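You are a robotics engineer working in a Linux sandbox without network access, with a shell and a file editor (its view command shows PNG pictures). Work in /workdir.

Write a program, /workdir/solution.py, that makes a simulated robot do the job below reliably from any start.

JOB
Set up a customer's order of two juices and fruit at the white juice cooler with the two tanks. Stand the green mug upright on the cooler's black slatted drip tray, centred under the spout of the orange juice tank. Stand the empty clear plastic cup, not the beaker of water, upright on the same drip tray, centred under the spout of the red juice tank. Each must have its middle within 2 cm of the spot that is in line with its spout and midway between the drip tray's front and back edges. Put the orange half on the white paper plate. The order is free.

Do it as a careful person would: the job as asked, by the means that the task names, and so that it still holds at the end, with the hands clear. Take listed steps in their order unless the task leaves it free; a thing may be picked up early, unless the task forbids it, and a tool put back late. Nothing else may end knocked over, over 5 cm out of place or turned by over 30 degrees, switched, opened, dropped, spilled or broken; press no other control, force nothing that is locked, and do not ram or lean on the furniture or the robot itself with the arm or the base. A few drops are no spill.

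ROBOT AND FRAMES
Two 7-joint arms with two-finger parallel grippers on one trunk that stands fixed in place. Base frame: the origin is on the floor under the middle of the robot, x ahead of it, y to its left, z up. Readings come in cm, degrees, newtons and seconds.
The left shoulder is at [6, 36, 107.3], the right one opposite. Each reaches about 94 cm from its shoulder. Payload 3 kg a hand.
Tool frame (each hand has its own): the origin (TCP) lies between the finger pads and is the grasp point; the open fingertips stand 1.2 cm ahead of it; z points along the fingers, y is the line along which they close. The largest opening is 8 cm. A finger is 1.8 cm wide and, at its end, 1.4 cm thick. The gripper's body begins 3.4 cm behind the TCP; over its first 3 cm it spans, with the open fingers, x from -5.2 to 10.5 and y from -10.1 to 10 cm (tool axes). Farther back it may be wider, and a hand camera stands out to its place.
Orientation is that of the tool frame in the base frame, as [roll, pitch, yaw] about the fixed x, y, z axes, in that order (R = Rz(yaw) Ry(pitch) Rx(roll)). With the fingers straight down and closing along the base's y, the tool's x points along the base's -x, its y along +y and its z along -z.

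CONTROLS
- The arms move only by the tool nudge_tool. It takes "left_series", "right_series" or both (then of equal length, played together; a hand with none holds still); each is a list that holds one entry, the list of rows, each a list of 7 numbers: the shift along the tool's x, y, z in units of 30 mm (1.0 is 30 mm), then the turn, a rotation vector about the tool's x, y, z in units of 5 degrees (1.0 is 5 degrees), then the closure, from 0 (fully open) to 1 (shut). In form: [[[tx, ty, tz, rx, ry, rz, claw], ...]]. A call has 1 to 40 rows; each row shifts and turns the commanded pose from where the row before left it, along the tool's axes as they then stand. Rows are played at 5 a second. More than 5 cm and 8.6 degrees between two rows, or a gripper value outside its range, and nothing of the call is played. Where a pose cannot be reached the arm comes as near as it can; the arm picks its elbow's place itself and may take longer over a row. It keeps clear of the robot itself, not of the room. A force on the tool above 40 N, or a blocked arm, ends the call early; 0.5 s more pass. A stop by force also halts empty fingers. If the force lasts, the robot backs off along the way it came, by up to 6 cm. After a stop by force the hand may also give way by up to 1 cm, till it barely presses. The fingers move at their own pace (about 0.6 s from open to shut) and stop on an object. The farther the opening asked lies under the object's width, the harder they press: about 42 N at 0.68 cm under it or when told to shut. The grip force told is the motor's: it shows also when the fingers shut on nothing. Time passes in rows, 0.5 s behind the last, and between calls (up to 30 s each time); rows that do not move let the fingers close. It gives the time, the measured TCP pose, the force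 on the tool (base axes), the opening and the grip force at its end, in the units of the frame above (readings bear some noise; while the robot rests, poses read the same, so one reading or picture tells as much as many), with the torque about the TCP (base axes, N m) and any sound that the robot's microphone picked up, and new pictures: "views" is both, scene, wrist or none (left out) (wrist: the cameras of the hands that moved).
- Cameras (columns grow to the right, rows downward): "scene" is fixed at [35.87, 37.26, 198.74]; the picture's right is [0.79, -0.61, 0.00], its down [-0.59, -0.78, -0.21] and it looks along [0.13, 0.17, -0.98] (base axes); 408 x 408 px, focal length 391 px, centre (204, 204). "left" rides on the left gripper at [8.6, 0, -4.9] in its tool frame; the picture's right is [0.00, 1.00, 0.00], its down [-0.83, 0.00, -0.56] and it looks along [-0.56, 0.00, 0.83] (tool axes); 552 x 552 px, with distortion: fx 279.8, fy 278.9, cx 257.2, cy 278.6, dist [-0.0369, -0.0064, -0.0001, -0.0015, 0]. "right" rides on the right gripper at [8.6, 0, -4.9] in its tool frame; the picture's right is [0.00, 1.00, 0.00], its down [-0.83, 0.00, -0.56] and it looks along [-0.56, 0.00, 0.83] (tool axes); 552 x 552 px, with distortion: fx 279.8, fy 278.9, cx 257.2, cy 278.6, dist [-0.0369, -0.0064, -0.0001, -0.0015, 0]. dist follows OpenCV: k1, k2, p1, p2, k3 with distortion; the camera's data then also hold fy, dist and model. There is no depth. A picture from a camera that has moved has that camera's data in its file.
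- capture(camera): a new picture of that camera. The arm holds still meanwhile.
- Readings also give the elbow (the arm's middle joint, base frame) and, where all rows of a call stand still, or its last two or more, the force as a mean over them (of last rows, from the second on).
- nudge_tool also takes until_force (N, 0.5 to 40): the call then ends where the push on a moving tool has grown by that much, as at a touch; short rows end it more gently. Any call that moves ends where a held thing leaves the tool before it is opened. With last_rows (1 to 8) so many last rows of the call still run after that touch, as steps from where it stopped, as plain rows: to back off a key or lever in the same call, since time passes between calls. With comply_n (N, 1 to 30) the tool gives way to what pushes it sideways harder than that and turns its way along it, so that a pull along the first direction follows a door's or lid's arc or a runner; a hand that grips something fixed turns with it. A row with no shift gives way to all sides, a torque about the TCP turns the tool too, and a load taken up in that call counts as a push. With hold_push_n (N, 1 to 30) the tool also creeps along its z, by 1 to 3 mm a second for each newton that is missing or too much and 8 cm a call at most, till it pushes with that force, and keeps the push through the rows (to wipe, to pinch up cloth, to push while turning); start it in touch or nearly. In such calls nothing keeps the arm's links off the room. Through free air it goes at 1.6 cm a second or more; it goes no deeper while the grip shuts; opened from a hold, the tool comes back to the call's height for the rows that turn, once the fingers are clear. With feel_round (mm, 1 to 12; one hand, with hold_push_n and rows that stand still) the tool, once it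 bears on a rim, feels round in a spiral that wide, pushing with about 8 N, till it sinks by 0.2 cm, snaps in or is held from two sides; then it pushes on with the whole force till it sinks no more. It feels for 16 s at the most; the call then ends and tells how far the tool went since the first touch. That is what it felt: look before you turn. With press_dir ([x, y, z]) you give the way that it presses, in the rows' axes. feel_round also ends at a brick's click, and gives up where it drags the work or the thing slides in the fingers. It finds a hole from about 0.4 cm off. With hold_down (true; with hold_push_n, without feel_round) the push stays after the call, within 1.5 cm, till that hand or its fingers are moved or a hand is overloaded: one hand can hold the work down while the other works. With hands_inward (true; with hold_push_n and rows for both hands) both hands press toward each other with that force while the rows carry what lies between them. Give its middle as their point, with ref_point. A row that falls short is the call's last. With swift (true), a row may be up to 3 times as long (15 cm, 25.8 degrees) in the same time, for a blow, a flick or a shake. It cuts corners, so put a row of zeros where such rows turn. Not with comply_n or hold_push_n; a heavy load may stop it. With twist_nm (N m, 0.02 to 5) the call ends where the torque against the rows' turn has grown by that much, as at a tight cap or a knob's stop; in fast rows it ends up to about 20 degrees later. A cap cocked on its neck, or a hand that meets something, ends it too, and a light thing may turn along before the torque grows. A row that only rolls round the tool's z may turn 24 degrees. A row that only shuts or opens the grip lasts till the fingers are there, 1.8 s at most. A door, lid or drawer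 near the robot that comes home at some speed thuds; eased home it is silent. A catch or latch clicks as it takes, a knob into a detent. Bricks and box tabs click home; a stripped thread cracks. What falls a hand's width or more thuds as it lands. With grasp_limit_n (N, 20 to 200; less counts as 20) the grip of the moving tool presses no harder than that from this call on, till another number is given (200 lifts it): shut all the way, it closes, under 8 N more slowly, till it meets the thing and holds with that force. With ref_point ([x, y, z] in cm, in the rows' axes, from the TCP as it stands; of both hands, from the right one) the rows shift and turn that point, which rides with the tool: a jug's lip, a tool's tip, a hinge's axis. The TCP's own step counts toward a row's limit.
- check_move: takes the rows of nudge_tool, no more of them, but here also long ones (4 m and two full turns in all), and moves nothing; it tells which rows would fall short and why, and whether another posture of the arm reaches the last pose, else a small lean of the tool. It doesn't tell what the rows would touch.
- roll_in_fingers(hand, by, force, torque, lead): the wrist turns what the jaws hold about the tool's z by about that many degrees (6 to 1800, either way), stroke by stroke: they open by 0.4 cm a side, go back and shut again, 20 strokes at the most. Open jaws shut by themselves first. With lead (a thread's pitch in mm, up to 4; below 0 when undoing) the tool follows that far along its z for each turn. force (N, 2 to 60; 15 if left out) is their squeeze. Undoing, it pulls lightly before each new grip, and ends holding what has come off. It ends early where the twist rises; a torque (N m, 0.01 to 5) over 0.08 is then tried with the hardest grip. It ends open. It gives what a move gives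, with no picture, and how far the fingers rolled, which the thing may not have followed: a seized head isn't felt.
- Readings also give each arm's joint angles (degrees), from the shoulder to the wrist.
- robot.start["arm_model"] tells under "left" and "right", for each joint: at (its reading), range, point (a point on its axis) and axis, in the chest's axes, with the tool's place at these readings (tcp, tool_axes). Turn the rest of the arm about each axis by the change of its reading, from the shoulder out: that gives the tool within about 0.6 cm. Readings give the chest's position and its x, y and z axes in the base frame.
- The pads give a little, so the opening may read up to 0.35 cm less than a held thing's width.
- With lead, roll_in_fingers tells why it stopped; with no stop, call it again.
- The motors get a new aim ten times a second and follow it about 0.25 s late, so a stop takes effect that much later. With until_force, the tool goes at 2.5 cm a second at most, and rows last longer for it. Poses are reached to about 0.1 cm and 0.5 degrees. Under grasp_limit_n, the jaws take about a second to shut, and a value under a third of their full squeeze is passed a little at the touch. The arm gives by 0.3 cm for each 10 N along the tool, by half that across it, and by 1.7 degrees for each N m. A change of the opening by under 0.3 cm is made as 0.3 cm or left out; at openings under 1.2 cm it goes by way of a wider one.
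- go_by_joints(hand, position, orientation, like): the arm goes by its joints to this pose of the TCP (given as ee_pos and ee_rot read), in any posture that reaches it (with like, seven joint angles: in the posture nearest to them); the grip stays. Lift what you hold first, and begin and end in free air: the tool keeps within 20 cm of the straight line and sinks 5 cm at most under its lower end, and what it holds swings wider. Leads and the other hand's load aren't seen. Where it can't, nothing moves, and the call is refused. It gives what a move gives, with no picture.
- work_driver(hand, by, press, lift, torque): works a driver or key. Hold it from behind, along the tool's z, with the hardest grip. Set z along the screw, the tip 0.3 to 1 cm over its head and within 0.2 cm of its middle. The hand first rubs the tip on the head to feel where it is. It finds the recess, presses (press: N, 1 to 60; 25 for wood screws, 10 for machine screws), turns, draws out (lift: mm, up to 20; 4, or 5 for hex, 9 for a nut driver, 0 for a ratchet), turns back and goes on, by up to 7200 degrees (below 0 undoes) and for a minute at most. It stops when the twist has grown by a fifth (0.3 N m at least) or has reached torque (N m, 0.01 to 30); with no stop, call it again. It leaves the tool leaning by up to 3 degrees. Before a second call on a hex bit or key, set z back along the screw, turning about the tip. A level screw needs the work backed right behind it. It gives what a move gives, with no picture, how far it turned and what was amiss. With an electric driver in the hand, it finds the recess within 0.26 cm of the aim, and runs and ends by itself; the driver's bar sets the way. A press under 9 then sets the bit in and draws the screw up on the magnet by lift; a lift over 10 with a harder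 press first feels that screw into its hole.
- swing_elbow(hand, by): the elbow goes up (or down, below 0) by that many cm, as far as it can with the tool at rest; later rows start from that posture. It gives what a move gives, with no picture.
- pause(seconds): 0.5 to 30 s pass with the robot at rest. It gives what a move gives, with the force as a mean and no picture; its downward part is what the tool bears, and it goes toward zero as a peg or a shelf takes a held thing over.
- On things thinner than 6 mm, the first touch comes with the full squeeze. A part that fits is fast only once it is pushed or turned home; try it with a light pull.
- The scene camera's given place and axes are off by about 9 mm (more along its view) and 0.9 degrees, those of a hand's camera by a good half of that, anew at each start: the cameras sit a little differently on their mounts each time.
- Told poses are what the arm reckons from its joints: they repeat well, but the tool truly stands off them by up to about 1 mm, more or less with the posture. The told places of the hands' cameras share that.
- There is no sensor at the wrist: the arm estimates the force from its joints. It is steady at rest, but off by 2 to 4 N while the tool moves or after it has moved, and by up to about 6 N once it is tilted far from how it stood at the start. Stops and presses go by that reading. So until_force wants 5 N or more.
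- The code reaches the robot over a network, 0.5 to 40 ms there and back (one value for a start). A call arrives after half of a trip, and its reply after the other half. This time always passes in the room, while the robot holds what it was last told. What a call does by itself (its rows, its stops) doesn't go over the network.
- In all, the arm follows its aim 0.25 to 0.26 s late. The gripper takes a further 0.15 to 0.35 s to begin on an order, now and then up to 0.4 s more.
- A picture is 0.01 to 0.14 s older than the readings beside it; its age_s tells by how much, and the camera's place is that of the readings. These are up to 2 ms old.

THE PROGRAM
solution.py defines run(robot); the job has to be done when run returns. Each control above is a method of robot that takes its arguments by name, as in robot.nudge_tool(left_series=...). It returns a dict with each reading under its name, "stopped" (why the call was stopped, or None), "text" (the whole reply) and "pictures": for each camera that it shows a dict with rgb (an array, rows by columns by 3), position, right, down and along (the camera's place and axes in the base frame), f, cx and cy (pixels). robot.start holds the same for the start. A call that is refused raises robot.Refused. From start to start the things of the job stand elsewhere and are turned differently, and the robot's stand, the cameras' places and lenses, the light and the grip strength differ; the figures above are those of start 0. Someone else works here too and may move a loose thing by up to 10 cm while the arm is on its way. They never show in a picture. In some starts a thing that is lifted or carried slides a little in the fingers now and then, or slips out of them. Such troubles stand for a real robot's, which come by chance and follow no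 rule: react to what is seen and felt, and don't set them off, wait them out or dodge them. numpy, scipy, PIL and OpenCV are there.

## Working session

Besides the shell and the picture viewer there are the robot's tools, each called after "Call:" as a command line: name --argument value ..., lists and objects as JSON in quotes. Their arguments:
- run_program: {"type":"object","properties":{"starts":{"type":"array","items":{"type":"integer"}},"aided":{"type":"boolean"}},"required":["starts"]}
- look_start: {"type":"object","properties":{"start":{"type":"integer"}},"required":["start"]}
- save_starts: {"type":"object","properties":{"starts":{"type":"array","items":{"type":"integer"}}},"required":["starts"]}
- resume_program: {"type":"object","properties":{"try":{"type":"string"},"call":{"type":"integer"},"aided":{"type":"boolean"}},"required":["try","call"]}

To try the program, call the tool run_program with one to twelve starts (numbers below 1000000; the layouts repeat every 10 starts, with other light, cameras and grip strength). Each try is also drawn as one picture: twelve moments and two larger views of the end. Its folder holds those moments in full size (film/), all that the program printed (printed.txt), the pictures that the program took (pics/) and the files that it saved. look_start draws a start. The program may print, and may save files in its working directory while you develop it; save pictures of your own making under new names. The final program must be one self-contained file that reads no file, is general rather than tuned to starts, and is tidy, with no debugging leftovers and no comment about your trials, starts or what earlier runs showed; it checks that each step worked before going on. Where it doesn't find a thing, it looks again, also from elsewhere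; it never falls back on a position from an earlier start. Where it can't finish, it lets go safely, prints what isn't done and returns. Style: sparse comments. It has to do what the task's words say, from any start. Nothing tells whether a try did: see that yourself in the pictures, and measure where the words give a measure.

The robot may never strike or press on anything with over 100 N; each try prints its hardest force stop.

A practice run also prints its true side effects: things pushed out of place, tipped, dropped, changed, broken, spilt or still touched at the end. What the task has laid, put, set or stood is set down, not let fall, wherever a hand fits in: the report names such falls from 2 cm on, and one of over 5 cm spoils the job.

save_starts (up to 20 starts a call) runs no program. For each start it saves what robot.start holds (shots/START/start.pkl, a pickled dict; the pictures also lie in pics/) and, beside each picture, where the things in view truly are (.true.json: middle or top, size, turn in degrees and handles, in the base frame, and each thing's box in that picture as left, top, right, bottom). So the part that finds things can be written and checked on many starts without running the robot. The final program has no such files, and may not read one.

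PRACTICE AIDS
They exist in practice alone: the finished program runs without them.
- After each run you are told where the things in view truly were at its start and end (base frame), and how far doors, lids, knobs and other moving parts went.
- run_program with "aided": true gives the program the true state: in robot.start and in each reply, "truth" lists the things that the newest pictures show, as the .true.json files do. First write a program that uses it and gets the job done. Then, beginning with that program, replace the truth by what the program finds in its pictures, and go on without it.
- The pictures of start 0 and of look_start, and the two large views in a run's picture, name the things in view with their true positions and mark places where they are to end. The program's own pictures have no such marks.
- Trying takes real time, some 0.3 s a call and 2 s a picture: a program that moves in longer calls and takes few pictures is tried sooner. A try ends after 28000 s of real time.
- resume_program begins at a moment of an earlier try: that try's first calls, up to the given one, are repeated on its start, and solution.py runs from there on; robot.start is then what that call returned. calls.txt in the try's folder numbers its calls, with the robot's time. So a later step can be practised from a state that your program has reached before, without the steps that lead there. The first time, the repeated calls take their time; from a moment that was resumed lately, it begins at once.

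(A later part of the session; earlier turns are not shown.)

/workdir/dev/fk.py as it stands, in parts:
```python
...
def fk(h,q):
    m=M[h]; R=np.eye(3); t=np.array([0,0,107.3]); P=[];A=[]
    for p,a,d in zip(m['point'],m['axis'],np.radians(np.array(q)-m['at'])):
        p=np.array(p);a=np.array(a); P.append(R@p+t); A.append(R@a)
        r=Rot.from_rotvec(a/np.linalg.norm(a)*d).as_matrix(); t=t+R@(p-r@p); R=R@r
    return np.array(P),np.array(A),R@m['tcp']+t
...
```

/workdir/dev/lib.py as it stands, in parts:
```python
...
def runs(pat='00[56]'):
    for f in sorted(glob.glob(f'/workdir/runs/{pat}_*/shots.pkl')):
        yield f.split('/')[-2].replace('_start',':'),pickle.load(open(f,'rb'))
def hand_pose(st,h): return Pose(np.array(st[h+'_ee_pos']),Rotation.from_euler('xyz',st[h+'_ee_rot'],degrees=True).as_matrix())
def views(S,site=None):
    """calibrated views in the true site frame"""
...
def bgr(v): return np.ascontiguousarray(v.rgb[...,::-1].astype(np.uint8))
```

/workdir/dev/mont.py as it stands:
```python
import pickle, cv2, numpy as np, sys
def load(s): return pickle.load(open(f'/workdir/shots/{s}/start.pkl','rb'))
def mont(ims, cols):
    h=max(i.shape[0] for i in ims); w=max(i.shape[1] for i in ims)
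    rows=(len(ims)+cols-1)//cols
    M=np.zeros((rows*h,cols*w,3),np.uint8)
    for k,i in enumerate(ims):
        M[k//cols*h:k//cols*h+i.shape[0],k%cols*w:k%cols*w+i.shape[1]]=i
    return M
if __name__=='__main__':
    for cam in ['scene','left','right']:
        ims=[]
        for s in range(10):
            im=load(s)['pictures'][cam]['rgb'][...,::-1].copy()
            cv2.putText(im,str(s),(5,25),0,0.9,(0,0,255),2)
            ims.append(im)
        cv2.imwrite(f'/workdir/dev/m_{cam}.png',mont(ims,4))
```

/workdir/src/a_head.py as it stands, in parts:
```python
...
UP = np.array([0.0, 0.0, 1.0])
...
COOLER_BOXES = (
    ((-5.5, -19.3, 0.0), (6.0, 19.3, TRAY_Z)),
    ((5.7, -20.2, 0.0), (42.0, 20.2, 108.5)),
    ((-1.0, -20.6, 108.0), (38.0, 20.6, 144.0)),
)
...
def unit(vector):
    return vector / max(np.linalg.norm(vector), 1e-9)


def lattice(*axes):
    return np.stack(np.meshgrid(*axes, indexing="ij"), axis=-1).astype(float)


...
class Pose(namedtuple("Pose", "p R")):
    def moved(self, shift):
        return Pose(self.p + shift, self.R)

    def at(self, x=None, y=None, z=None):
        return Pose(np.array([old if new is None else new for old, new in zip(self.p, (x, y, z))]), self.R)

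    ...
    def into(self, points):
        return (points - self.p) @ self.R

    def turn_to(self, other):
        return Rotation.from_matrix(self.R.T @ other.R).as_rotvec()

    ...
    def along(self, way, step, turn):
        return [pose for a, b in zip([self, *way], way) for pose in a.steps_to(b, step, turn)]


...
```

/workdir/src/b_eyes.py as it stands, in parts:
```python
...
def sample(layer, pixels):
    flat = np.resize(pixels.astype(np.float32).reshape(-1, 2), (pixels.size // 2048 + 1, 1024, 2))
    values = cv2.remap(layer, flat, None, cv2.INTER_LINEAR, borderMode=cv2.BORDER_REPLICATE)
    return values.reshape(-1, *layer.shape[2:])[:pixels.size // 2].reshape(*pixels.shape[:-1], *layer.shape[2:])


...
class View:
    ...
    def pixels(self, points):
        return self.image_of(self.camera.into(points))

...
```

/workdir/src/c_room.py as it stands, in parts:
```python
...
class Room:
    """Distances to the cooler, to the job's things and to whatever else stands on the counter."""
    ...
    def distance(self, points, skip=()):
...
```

```bash
cd /workdir/dev && cat > t11.py <<'EOF'
from lib import *
from fk import fk
R=Room(); R.clutter=spatial.cKDTree([[0,0,-99.]]); R.spouts={'orange':10.,'red':-10.}
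for name,S in runs():
    out=[]
    for s in S:
        h=s['cam']
        if h=='scene' or s['tag'].split()[0] not in('hover','gripped','held','trouble','check','front','survey'): continue
        F=Pose(*s['site']); P,A,T=fk(h,s['st'][h+'_joint angles']); P=F.into(P); A=A@F.R; Sh,E,W=P[0],P[3],P[4]
        z=F.R.T@hand_pose(s['st'],h).R[:,2]; f=unit(W-E); sg=unit(np.cross(f,z))@(-A[5])
        l=unit(W-Sh); top=unit(UP-l*l[2]); e=unit(E-Sh-l*((E-Sh)@l)); sw=np.degrees(np.arctan2(np.cross(top,e)@l,top@e))
        a=-A[5]; B=np.array([W,W+7.5*a,W+8*a-11*f,W-20*f]); gap=(R.distance(B)-[5.5,5.5,3.5,6]).min()
        out.append(f"{h[0]}.{s['tag'][:2]}{s['tag'].split()[-1][0] if ' ' in s['tag'] else ''} {sw:.0f}"+(f"[{gap:.0f}]" if gap<4 else '')+('' if sg>0.9 else '!%.1f'%sg))
    print(name,F.into(np.zeros(3))[:2].round(0),' '.join(out))
print(s['st']['left_elbow'],fk('left',s['st']['left_joint angles'])[0][3])
EOF
python3 t11.py
```

```text
005:25 [-56.  27.] r.fr -7!-1.0 r.su 14!-1.0 r.su 18[1]!-1.0 l.su -0!-1.0 l.su 1!-1.0 r.hoc 9[3]!-0.9 r.grc 21[-0]!-0.9 r.hec 9[-2]!0.9 r.chc 41!-1.0 r.chc 42!-1.0 l.hom 2!-1.0 l.grm -15!-0.9 l.hem -30!-1.0 l.chm -28!-1.0 l.chm -23!-1.0 l.hoo -30!-0.9 l.gro -48!-0.9 l.heo -36!0.2 l.cho -12!-1.0 l.cho 12!-0.9
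006:30 [-77.  22.] l.fr 18!-1.0 l.su -3!-1.0 l.su 6!-1.0 l.su 1!-1.0 l.su 6!-1.0 l.hoc 12!-0.7 l.grc 17 l.hec 48!-1.0 l.chc 35!-1.0 l.chc 40!-1.0 l.hom 34[-0]!-0.9 l.grm 38[0]!-0.8 l.tr 39[-0]!-0.8 l.hom 40[0]!-0.9 l.grm 40[1]!-0.8 l.hem 57!-1.0 l.chm 50!-1.0 l.chm 56!-1.0 l.tr 56!-1.0 l.tr 56!-1.0 l.tr 56!-1.0
006:31 [-62.  32.] r.fr 2!-1.0 r.su 9!-1.0 r.su 15[1]!-1.0 l.su 1!-1.0 l.su 1!-1.0 r.hoc 12!-0.9 r.tr 17[4]!-0.9 r.hoc 8!-0.9 r.grc 16[1]!-0.9 r.hec 10[-1]!0.8 r.chc -17[2] l.hom 9!-1.0 l.grm -18!-0.9 l.hem -41!-1.0 l.chm 32!-1.0 l.chm 35!-1.0 l.tr 35!-1.0 l.tr 35!-1.0 l.tr 35!-1.0
006:32 [-77.  22.] l.fr 17!-1.0 l.su -4!-1.0 l.su 7!-1.0 l.su 1!-1.0 l.su 6!-1.0 l.hoc 34!-1.0 l.grc 36!-1.0 l.hec 35!-1.0 l.chc 24!-1.0 l.chc 26!-1.0 l.hom 58[3]!-1.0 l.grm 57!-0.9 l.hem 68!-1.0 l.chm 60!-1.0 l.chm 65!-1.0 l.tr 65!-1.0 l.tr 65!-1.0 l.tr 65!-1.0
006:33 [-72.  27.] r.fr -1!-1.0 r.su 16!-1.0 l.su -6!-1.0 l.su -1!-1.0 l.su -6!-1.0 r.hoc 10!-1.0 r.tr 9!-1.0 r.hoc 9!-1.0 r.grc 7!-1.0 r.hec -3!-0.0 r.chc -0!-1.0 r.chc -0!-1.0 l.hom -19!-1.0 l.grm -21!-1.0 l.hem -6!-1.0 l.chm 6!-1.0 l.chm 7!-1.0 l.tr 7!-1.0 l.tr 7!-1.0 l.tr 7!-1.0
006:34 [-56.  37.] r.fr 8!-1.0 r.su 7[1]!-1.0 r.su 6[1]!-1.0 l.su -0!-1.0 l.su 1!-1.0 r.hoc 1[4]!-0.9 r.grc 15[2]!-0.9 r.hec 15[-2] r.chc -6 r.tr -6 r.tr -6 r.tr -6 r.tr -6 r.tr -6 r.tr -6
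006:36 [-56.  27.] r.fr -6!-1.0 r.su 12!-1.0 r.su 17[1]!-1.0 l.su -0!-1.0 l.su 1!-1.0 r.hoc -45!-1.0 r.grc -45[2]!-1.0 r.hec -10!0.8 r.chc 23!-1.0 r.chc 23!-1.0 l.hom -4!-1.0 l.tr -6!-0.9 l.hom -6!-1.0 l.grm -7!-0.9 l.hem -15!-1.0 l.chm -13!-1.0 l.chm -9!-1.0 l.tr -9!-1.0 l.tr -9!-1.0 l.tr -9!-1.0
006:37 [-46.  37.] r.fr 50!-1.0 r.su -2[1]!-1.0 r.su 6[-1]!-1.0 l.su 1!-1.0 l.su -0!-1.0 r.hoc -31!-1.0 r.grc -35!-1.0 r.hec 11!-0.8 r.chc -70!-1.0 r.chc -44!-1.0 l.hom 30!-1.0 l.grm 27!-1.0 l.hem 36!-1.0 l.tr 27!-1.0 l.tr 27!-1.0 l.tr 27!-1.0
006:38 [-72.  22.] r.fr -3!-1.0 l.su 0!-1.0 l.su 1!-1.0 l.su 0!-1.0 l.su 0!-1.0 r.hoc 4[3]!-1.0 r.grc 1[0]!-1.0 r.hec -6!-0.2 r.chc 1!-1.0 r.chc 2!-1.0 l.hom -7!-1.0 l.grm -6!-1.0 l.hem -9!-1.0 l.chm -11!-1.0 l.chm -7!-1.0 l.tr -7!-1.0 l.tr -7!-1.0 l.tr -7!-1.0
006:39 [-66.  22.] r.fr -4!-1.0 l.su -2!-1.0 l.su -1!-1.0 l.su 1!-1.0 l.su -1!-1.0 r.hoc 24[3]!-1.0 r.tr 25[1]!-1.0 l.hoc -11!-1.0 l.grc -15!-1.0 l.hec 51!-1.0 r.chc 3!-1.0 r.chc 3!-1.0 l.hom 39!-0.9 l.grm 36!-0.8 l.hem 61!-1.0 l.chm 52!-1.0 l.chm 55!-1.0 l.tr 55!-1.0 l.tr 55!-1.0 l.tr 55!-1.0
[11.4, 24.52, 137.4] [ 11.39  24.49 137.39]
```

```bash
cd /workdir/dev && cat > t12.py <<'EOF'
from lib import *
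from fk import fk
R=Room(); R.clutter=spatial.cKDTree([[0,0,-99.]]); R.spouts={'orange':10.,'red':-10.}
for name,S in runs():
    for s in S:
        h=s['cam']
        if h=='scene' or s['tag'].split()[0] not in('gripped','held','trouble','survey'): continue
        F=Pose(*s['site']); q=s['st'][h+'_joint angles']; P,A,T=fk(h,q); P=F.into(P); A=A@F.R; Sh,E,W=P[0],P[3],P[4]
        f=unit(W-E); a=-A[5]; B=np.array([W,W+7.5*a,W+8*a-11*f,W-7.5*a]); gap=(R.distance(B)-[5.5,5.5,3.5,5.5])
        if gap[:3].min()<0.6: print(name,h,s['tag'],'gaps',gap.round(1),'W',W.round(0),'a',a,'f',f,'T',F.into(T).round(0),'q56',q[4:6])
M=load(0)['arm_model']['right']; print(M['range'],M['at'])
EOF
python3 t12.py; ls ../runs/005_start25/film | head -20
```

```text
005:25 right gripped cup gaps [ 4.8 -0.3  6.1 11. ] W [-11.  19. 106.] a [0.68 0.45 0.58] f [ 0.45  0.61 -0.65] T [-2. 28. 88.] q56 [-100.9, 33.3]
005:25 right held cup gaps [ 2.3 -2.   8.5  6.6] W [ -9. -15. 114.] a [0.57 0.63 0.52] f [ 0.79 -0.   -0.61] T [-1. -7. 94.] q56 [-140.5, -3.3]
006:30 left gripped mug gaps [ 5.6  0.1  2.  12.3] W [ -4.  30. 103.] a [ 0.73 -0.6   0.32] f [ 0.75  0.22 -0.63] T [11. 39. 88.] q56 [88.4, 17.3]
006:30 left trouble gaps [ 5.4 -0.4  2.6 12.4] W [ -4.  30. 103.] a [ 0.7  -0.66  0.28] f [ 0.76  0.23 -0.61] T [10. 39. 89.] q56 [83.9, 17.6]
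006:31 right held cup gaps [ 4.2 -1.2  9.1  9.5] W [-11. -17. 112.] a [0.71 0.36 0.6 ] f [ 0.79 -0.1  -0.6 ] T [-1. -7. 94.] q56 [-128.7, -7.7]
006:34 right held cup gaps [ 3.8 -1.5  8.7  9. ] W [-10. -17. 112.] a [0.7  0.39 0.59] f [ 0.78 -0.14 -0.61] T [-1. -7. 94.] q56 [-139.4, -8.2]
006:37 right survey gaps [ 9.5  4.4 -1.3 15. ] W [  0.  36. 131.] a [ 0.73 -0.68  0.12] f [ 0.72  0.68 -0.14] T [ 11.  44. 113.] q56 [-13.1, 56.7]
006:38 right gripped cup gaps [ 7.5  0.3  9.6 14.1] W [-12.  24. 102.] a [ 0.77 -0.26  0.58] f [ 0.72  0.52 -0.45] T [ 2. 34. 88.] q56 [-50.0, 24.0]
[[-164.0, 164.0], [-99.0, 99.0], [-164.0, 164.0], [6.0, 174.0], [-164.0, 164.0], [-33.0, 179.0], [-209.0, 119.0]] [31.97, 18.37, 5.41, 82.84, -1.77, 78.86, 37.42]
00_0s.png
01_5s.png
02_17s.png
03_28s.png
04_40s.png
05_52s.png
06_62s.png
07_75s.png
08_89s.png
09_107s.png
10_124s.png
11_128s.png
```

```bash
cd /workdir/dev && head -12 ../runs/006_start31/calls.txt | cut -c1-200; cat > t13.py <<'EOF'
from lib import *
from fk import M
def chain(h,q):
    m=M[h]; R=np.eye(3); t=np.array([0,0,107.3]); P=[];A=[]
    for p,a,r in zip(m['point'],m['axis'],Rotation.from_rotvec(np.array(m['axis'])*np.radians(q-np.array(m['at']))[:,None]).as_matrix()):
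        P.append(R@p+t); A.append(R@a); t=t+R@(p-r@p); R=R@r
    return np.array(P),np.array(A),Pose(R@m['tcp']+t,R@np.array(m['tool_axes']).T)
def follow(h,q,poses,w=np.ones(7),k=0,rest=None):
    q=np.array(q,float)
    for g in poses:
        for it in range(2):
            P,A,T=chain(h,q); J=np.vstack([np.cross(A,T.p-P).T/100,A.T]); e=np.r_[(g.p-T.p)/100,T.R@T.turn_to(g)]
            Ji=(w[:,None]*J.T)@np.linalg.inv(J@(w[:,None]*J.T)+1e-5*np.eye(6)); q+=np.degrees(Ji@e)
            if k and it==0: q+=k*(np.eye(7)-Ji@J)@(rest-q)
    return q
def sw(h,q):
    P=chain(h,np.array(q))[0]; Sh,E,W=P[0],P[3],P[4]; l=unit(W-Sh); top=unit(UP-l*l[2]); e=unit(E-Sh-l*((E-Sh)@l)); return np.degrees(np.arctan2(np.cross(top,e)@l,top@e))
if __name__=='__main__':
  for name,S in runs():
    for a,b in zip(S,S[1:]):
        h=a['cam']
        if h!=b['cam'] or h=='scene' or (a['tag'][:4],b['tag'][:4]) not in(('hove','grip'),('grip','held')): continue
        A,B=hand_pose(a['st'],h),hand_pose(b['st'],h); qa,qb=(np.array(s['st'][h+'_joint angles']) for s in(a,b))
        way=[A.at(z=B.p[2]),B] if a['tag'][:4]=='grip' else [B.moved(4.5*UP),B]
        q=follow(h,qa,A.along(way,1.5,4)); print(name,h[0],b['tag'],'sw %.0f -> %.0f pred %.0f'%(sw(h,qa),sw(h,qb),sw(h,q)),qb.round(0),'err %.0f'%abs(q-qb).max())
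EOF
python3 t13.py
```

```text
1 0.1 s check_move
2 3.5 s nudge_tool
3 3.5 s check_move
4 5.2 s nudge_tool
5 5.3 s capture
6 5.3 s capture
7 5.4 s check_move
8 8.3 s nudge_tool
9 8.4 s capture
10 8.4 s check_move
11 10.3 s nudge_tool
12 10.4 s capture
005:25 r gripped cup sw 9 -> 21 pred 21 [  -5.   31.   44.  123. -101.   33.  102.] err 1
005:25 r held cup sw 21 -> 9 pred 7 [ -65.   11.   59.  135. -140.   -3.  114.] err 17
005:25 l gripped mug sw 2 -> -15 pred -15 [-27.  22.  44. 132. -86.  27. 105.] err 1
005:25 l held mug sw -15 -> -30 pred -30 [  8.  40.  50. 100. -71.  61. 105.] err 0
005:25 l gripped orange sw -30 -> -48 pred -39 [ 164.  -86. -133.   44.  -57.   25. -176.] err 12
005:25 l held orange sw -48 -> -36 pred -29 [ 108.  -50. -132.  119. -113.    2. -126.] err 13
006:30 l gripped cup sw 12 -> 17 pred 16 [-155.  -21.  130.  158.   -8.  -29.   37.] err 2
006:30 l held cup sw 17 -> 48 pred 50 [-113.  -54.  114.  111.   25.   27.   61.] err 3
006:30 l gripped mug sw 34 -> 38 pred 28 [-151.  -44.  119.  129.   88.   17.  -39.] err 9
006:30 l gripped mug sw 40 -> 40 pred 36 [-151.  -46.  118.  129.   90.   19.  -41.] err 3
006:30 l held mug sw 40 -> 57 pred 56 [-102.  -58.   98.  136.   63.   32.   14.] err 1
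006:31 r gripped cup sw 8 -> 16 pred 15 [ -2.  29.  35. 120. -93.  35. 104.] err 1
006:31 r held cup sw 16 -> 10 pred 10 [ -50.   17.   36.  126. -129.   -8.   96.] err 8
006:31 l gripped mug sw 9 -> -18 pred -19 [-57.  21.  60. 141. -98.  23. 104.] err 2
006:31 l held mug sw -18 -> -41 pred -42 [ 14.  55.  54.  79. -77.  70.  99.] err 0
006:32 l gripped cup sw 34 -> 36 pred 36 [-108.  -36.  100.  162.   -5.   -7.   81.] err 1
006:32 l held cup sw 36 -> 35 pred 35 [-120.  -43.  122.  113.    0.   25.   77.] err 1
006:32 l gripped mug sw 58 -> 57 pred 57 [-142.  -60.  106.  134.  103.   35.  -46.] err 0
006:32 l held mug sw 57 -> 68 pred 67 [-101.  -68.   95.  135.   72.   42.   10.] err 0
006:33 r gripped cup sw 9 -> 7 pred 8 [ 32.  55.   8.  72. -55.  29.  81.] err 1
006:33 r held cup sw 7 -> -3 pred -2 [ -4.  21.  -8. 123. -64.  -5.  71.] err 2
006:33 l gripped mug sw -19 -> -21 pred -21 [  3.  55.  26.  77.  -1.  29. -45.] err 0
006:33 l held mug sw -21 -> -6 pred -7 [35. 48.  8. 76. -6. 26. -1.] err 1
006:34 r gripped cup sw 1 -> 15 pred 16 [ -8.  23.  41. 129. -97.  34. 110.] err 1
006:34 r held cup sw 15 -> 15 pred 16 [ -79.   18.   58.  132. -139.   -8.   98.] err 37
006:36 r gripped cup sw -45 -> -45 pred -46 [-91. -57. 122. 100.  10.  48. 100.] err 1
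006:36 r held cup sw -45 -> -10 pred -11 [-112.  -11.  100.  157.  -30.  -20.   42.] err 1
006:36 l gripped mug sw -6 -> -7 pred -6 [ -5.  31.  14. 113. -64.  18.  79.] err 1
006:36 l held mug sw -7 -> -15 pred -15 [ 24.  32.  30. 101. -58.  51. 100.] err 1
006:37 r gripped cup sw -31 -> -35 pred -28 [-53. -35. 100. 150.  10.  28. 100.] err 16
006:37 r held cup sw -35 -> 11 pred 11 [ 17. -15. -48. 168. -23.  -5.   8.] err 3
006:37 l gripped mug sw 30 -> 27 pred 27 [-48. -27.  96. 162.  -1.   2.  67.] err 0
006:37 l held mug sw 27 -> 36 pred 36 [-75. -47. 127.  96.   9.  45.  73.] err 1
006:38 r gripped cup sw 4 -> 1 pred 2 [ 34.  52.   2.  77. -50.  24.  78.] err 1
006:38 r held cup sw 1 -> -6 pred -5 [ 10.  21. -17. 123. -60.  -4.  74.] err 3
006:38 l gripped mug sw -7 -> -6 pred -6 [  5.  46.   9.  86. -45.  26.  62.] err 1
006:38 l held mug sw -6 -> -9 pred -8 [ 27.  42.  13.  82. -47.  46.  81.] err 0
006:39 l gripped cup sw -11 -> -15 pred -15 [  5.  50.  20.  83.  32.  28. -69.] err 1
006:39 l held cup sw -15 -> 51 pred 43 [ 71.  76. -53.  43.  27.  46.  52.] err 10
006:39 l gripped mug sw 39 -> 36 pred 36 [ 63.  45. -56. 122.  82.  17. -37.] err 0
006:39 l held mug sw 36 -> 61 pred 60 [ 93.  67. -72.  93.  51.  45.  31.] err 1
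```

```bash
cd /workdir/dev && cat > t14.py <<'EOF'
from lib import *
ims=[]
R=dict(runs())
for name,k in(('006:32',1),('006:32',4),('006:38',5),('006:31',0),('006:39',0),('006:36',0)):
    v=views(R[name])[k]; sc=1.0
    if v.cam=='scene':
        pass
    im=cv2.resize(bgr(v),(1104,1104),interpolation=cv2.INTER_CUBIC); sc=1104/v.rgb.shape[0]
    for lo,hi in COOLER_BOXES:
        lo=np.maximum(lo,(-99,-99,80))
        for ax in range(3):
            for c in itertools.product(*[(lo[i],hi[i]) if i!=ax else (0,) for i in range(3)]):
                a=np.array(c,float);b=a.copy();a[ax]=lo[ax];b[ax]=hi[ax]; X=np.linspace(a,b,60); X=X[v.camera.into(X)[:,2]>1]
                for p in (v.pixels(X)+.5)*sc: cv2.circle(im,tuple(p.astype(int)),1,(0,255,255),-1)
    ims.append(cv2.resize(im[::-1,::-1],(540,540),interpolation=cv2.INTER_AREA))
cv2.imwrite('v.png',mont(ims,3))
EOF
python3 t14.py
```

```text
(no output)
```

View /workdir/dev/v.png

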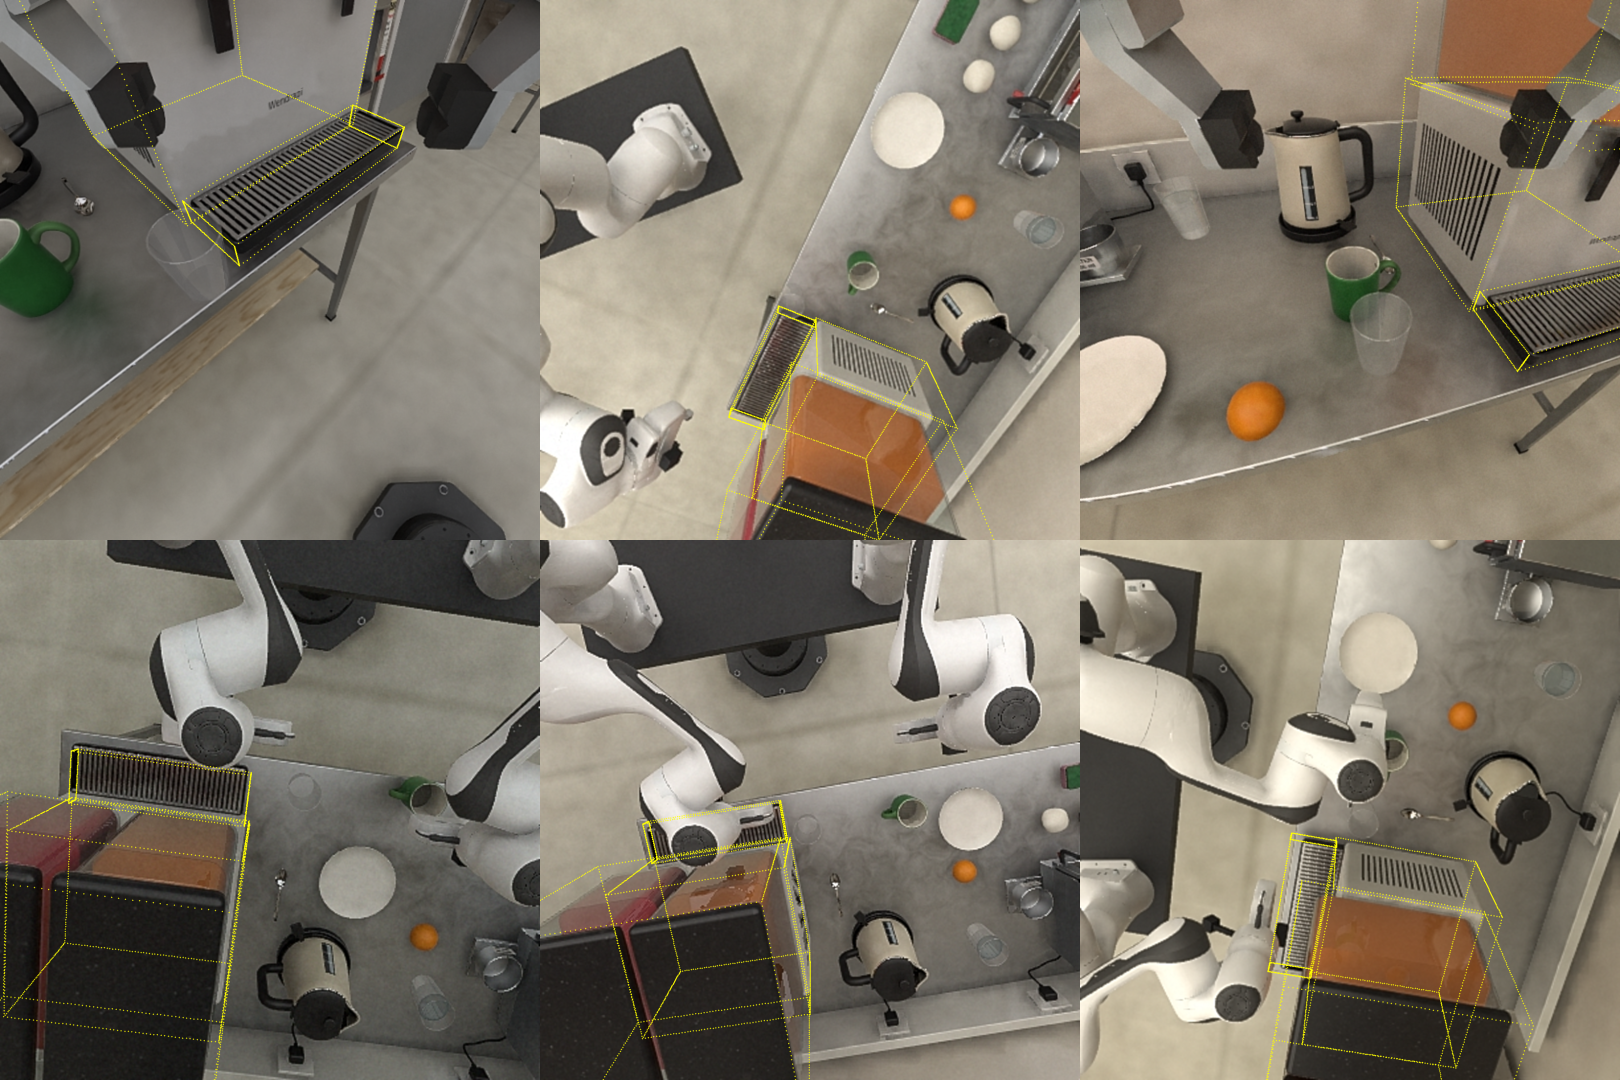

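```bash
cd /workdir/dev && cat > t15.py <<'EOF'
from lib import *
ims=[]
for name,S in runs():
    V=views(S); v=[v for v in V if v.tag=='end'][0]; v0=V[0]
    if np.abs(v.rgb-v0.rgb).mean()<0: pass
    print(name,v.camera.p.round(1))
    for z in(109,142):
        im=sample(v.rgb,v.pixels(lattice(np.arange(14,-10,-.1),np.arange(28,-2,-.1),[z])[:,:,0]))[...,::-1].astype(np.uint8).copy()
        for x in range(-8,14,2): cv2.putText(im,str(x),(12,int((14-x)*10)+4),0,.35,(0,255,255)); [cv2.circle(im,(int((28-y)*10),int((14-x)*10)),1,(0,255,255),-1) for y in (25,20,15,10)]
        cv2.putText(im,f'{name} z{z} cam {v.camera.p[:2].round(0)}',(40,232),0,.4,(255,255,255)); ims.append(im)
cv2.imwrite('v.png',mont(ims[::2]+ims[1::2],5))
EOF
python3 t15.py >/dev/null
```

```text
(no output)
```

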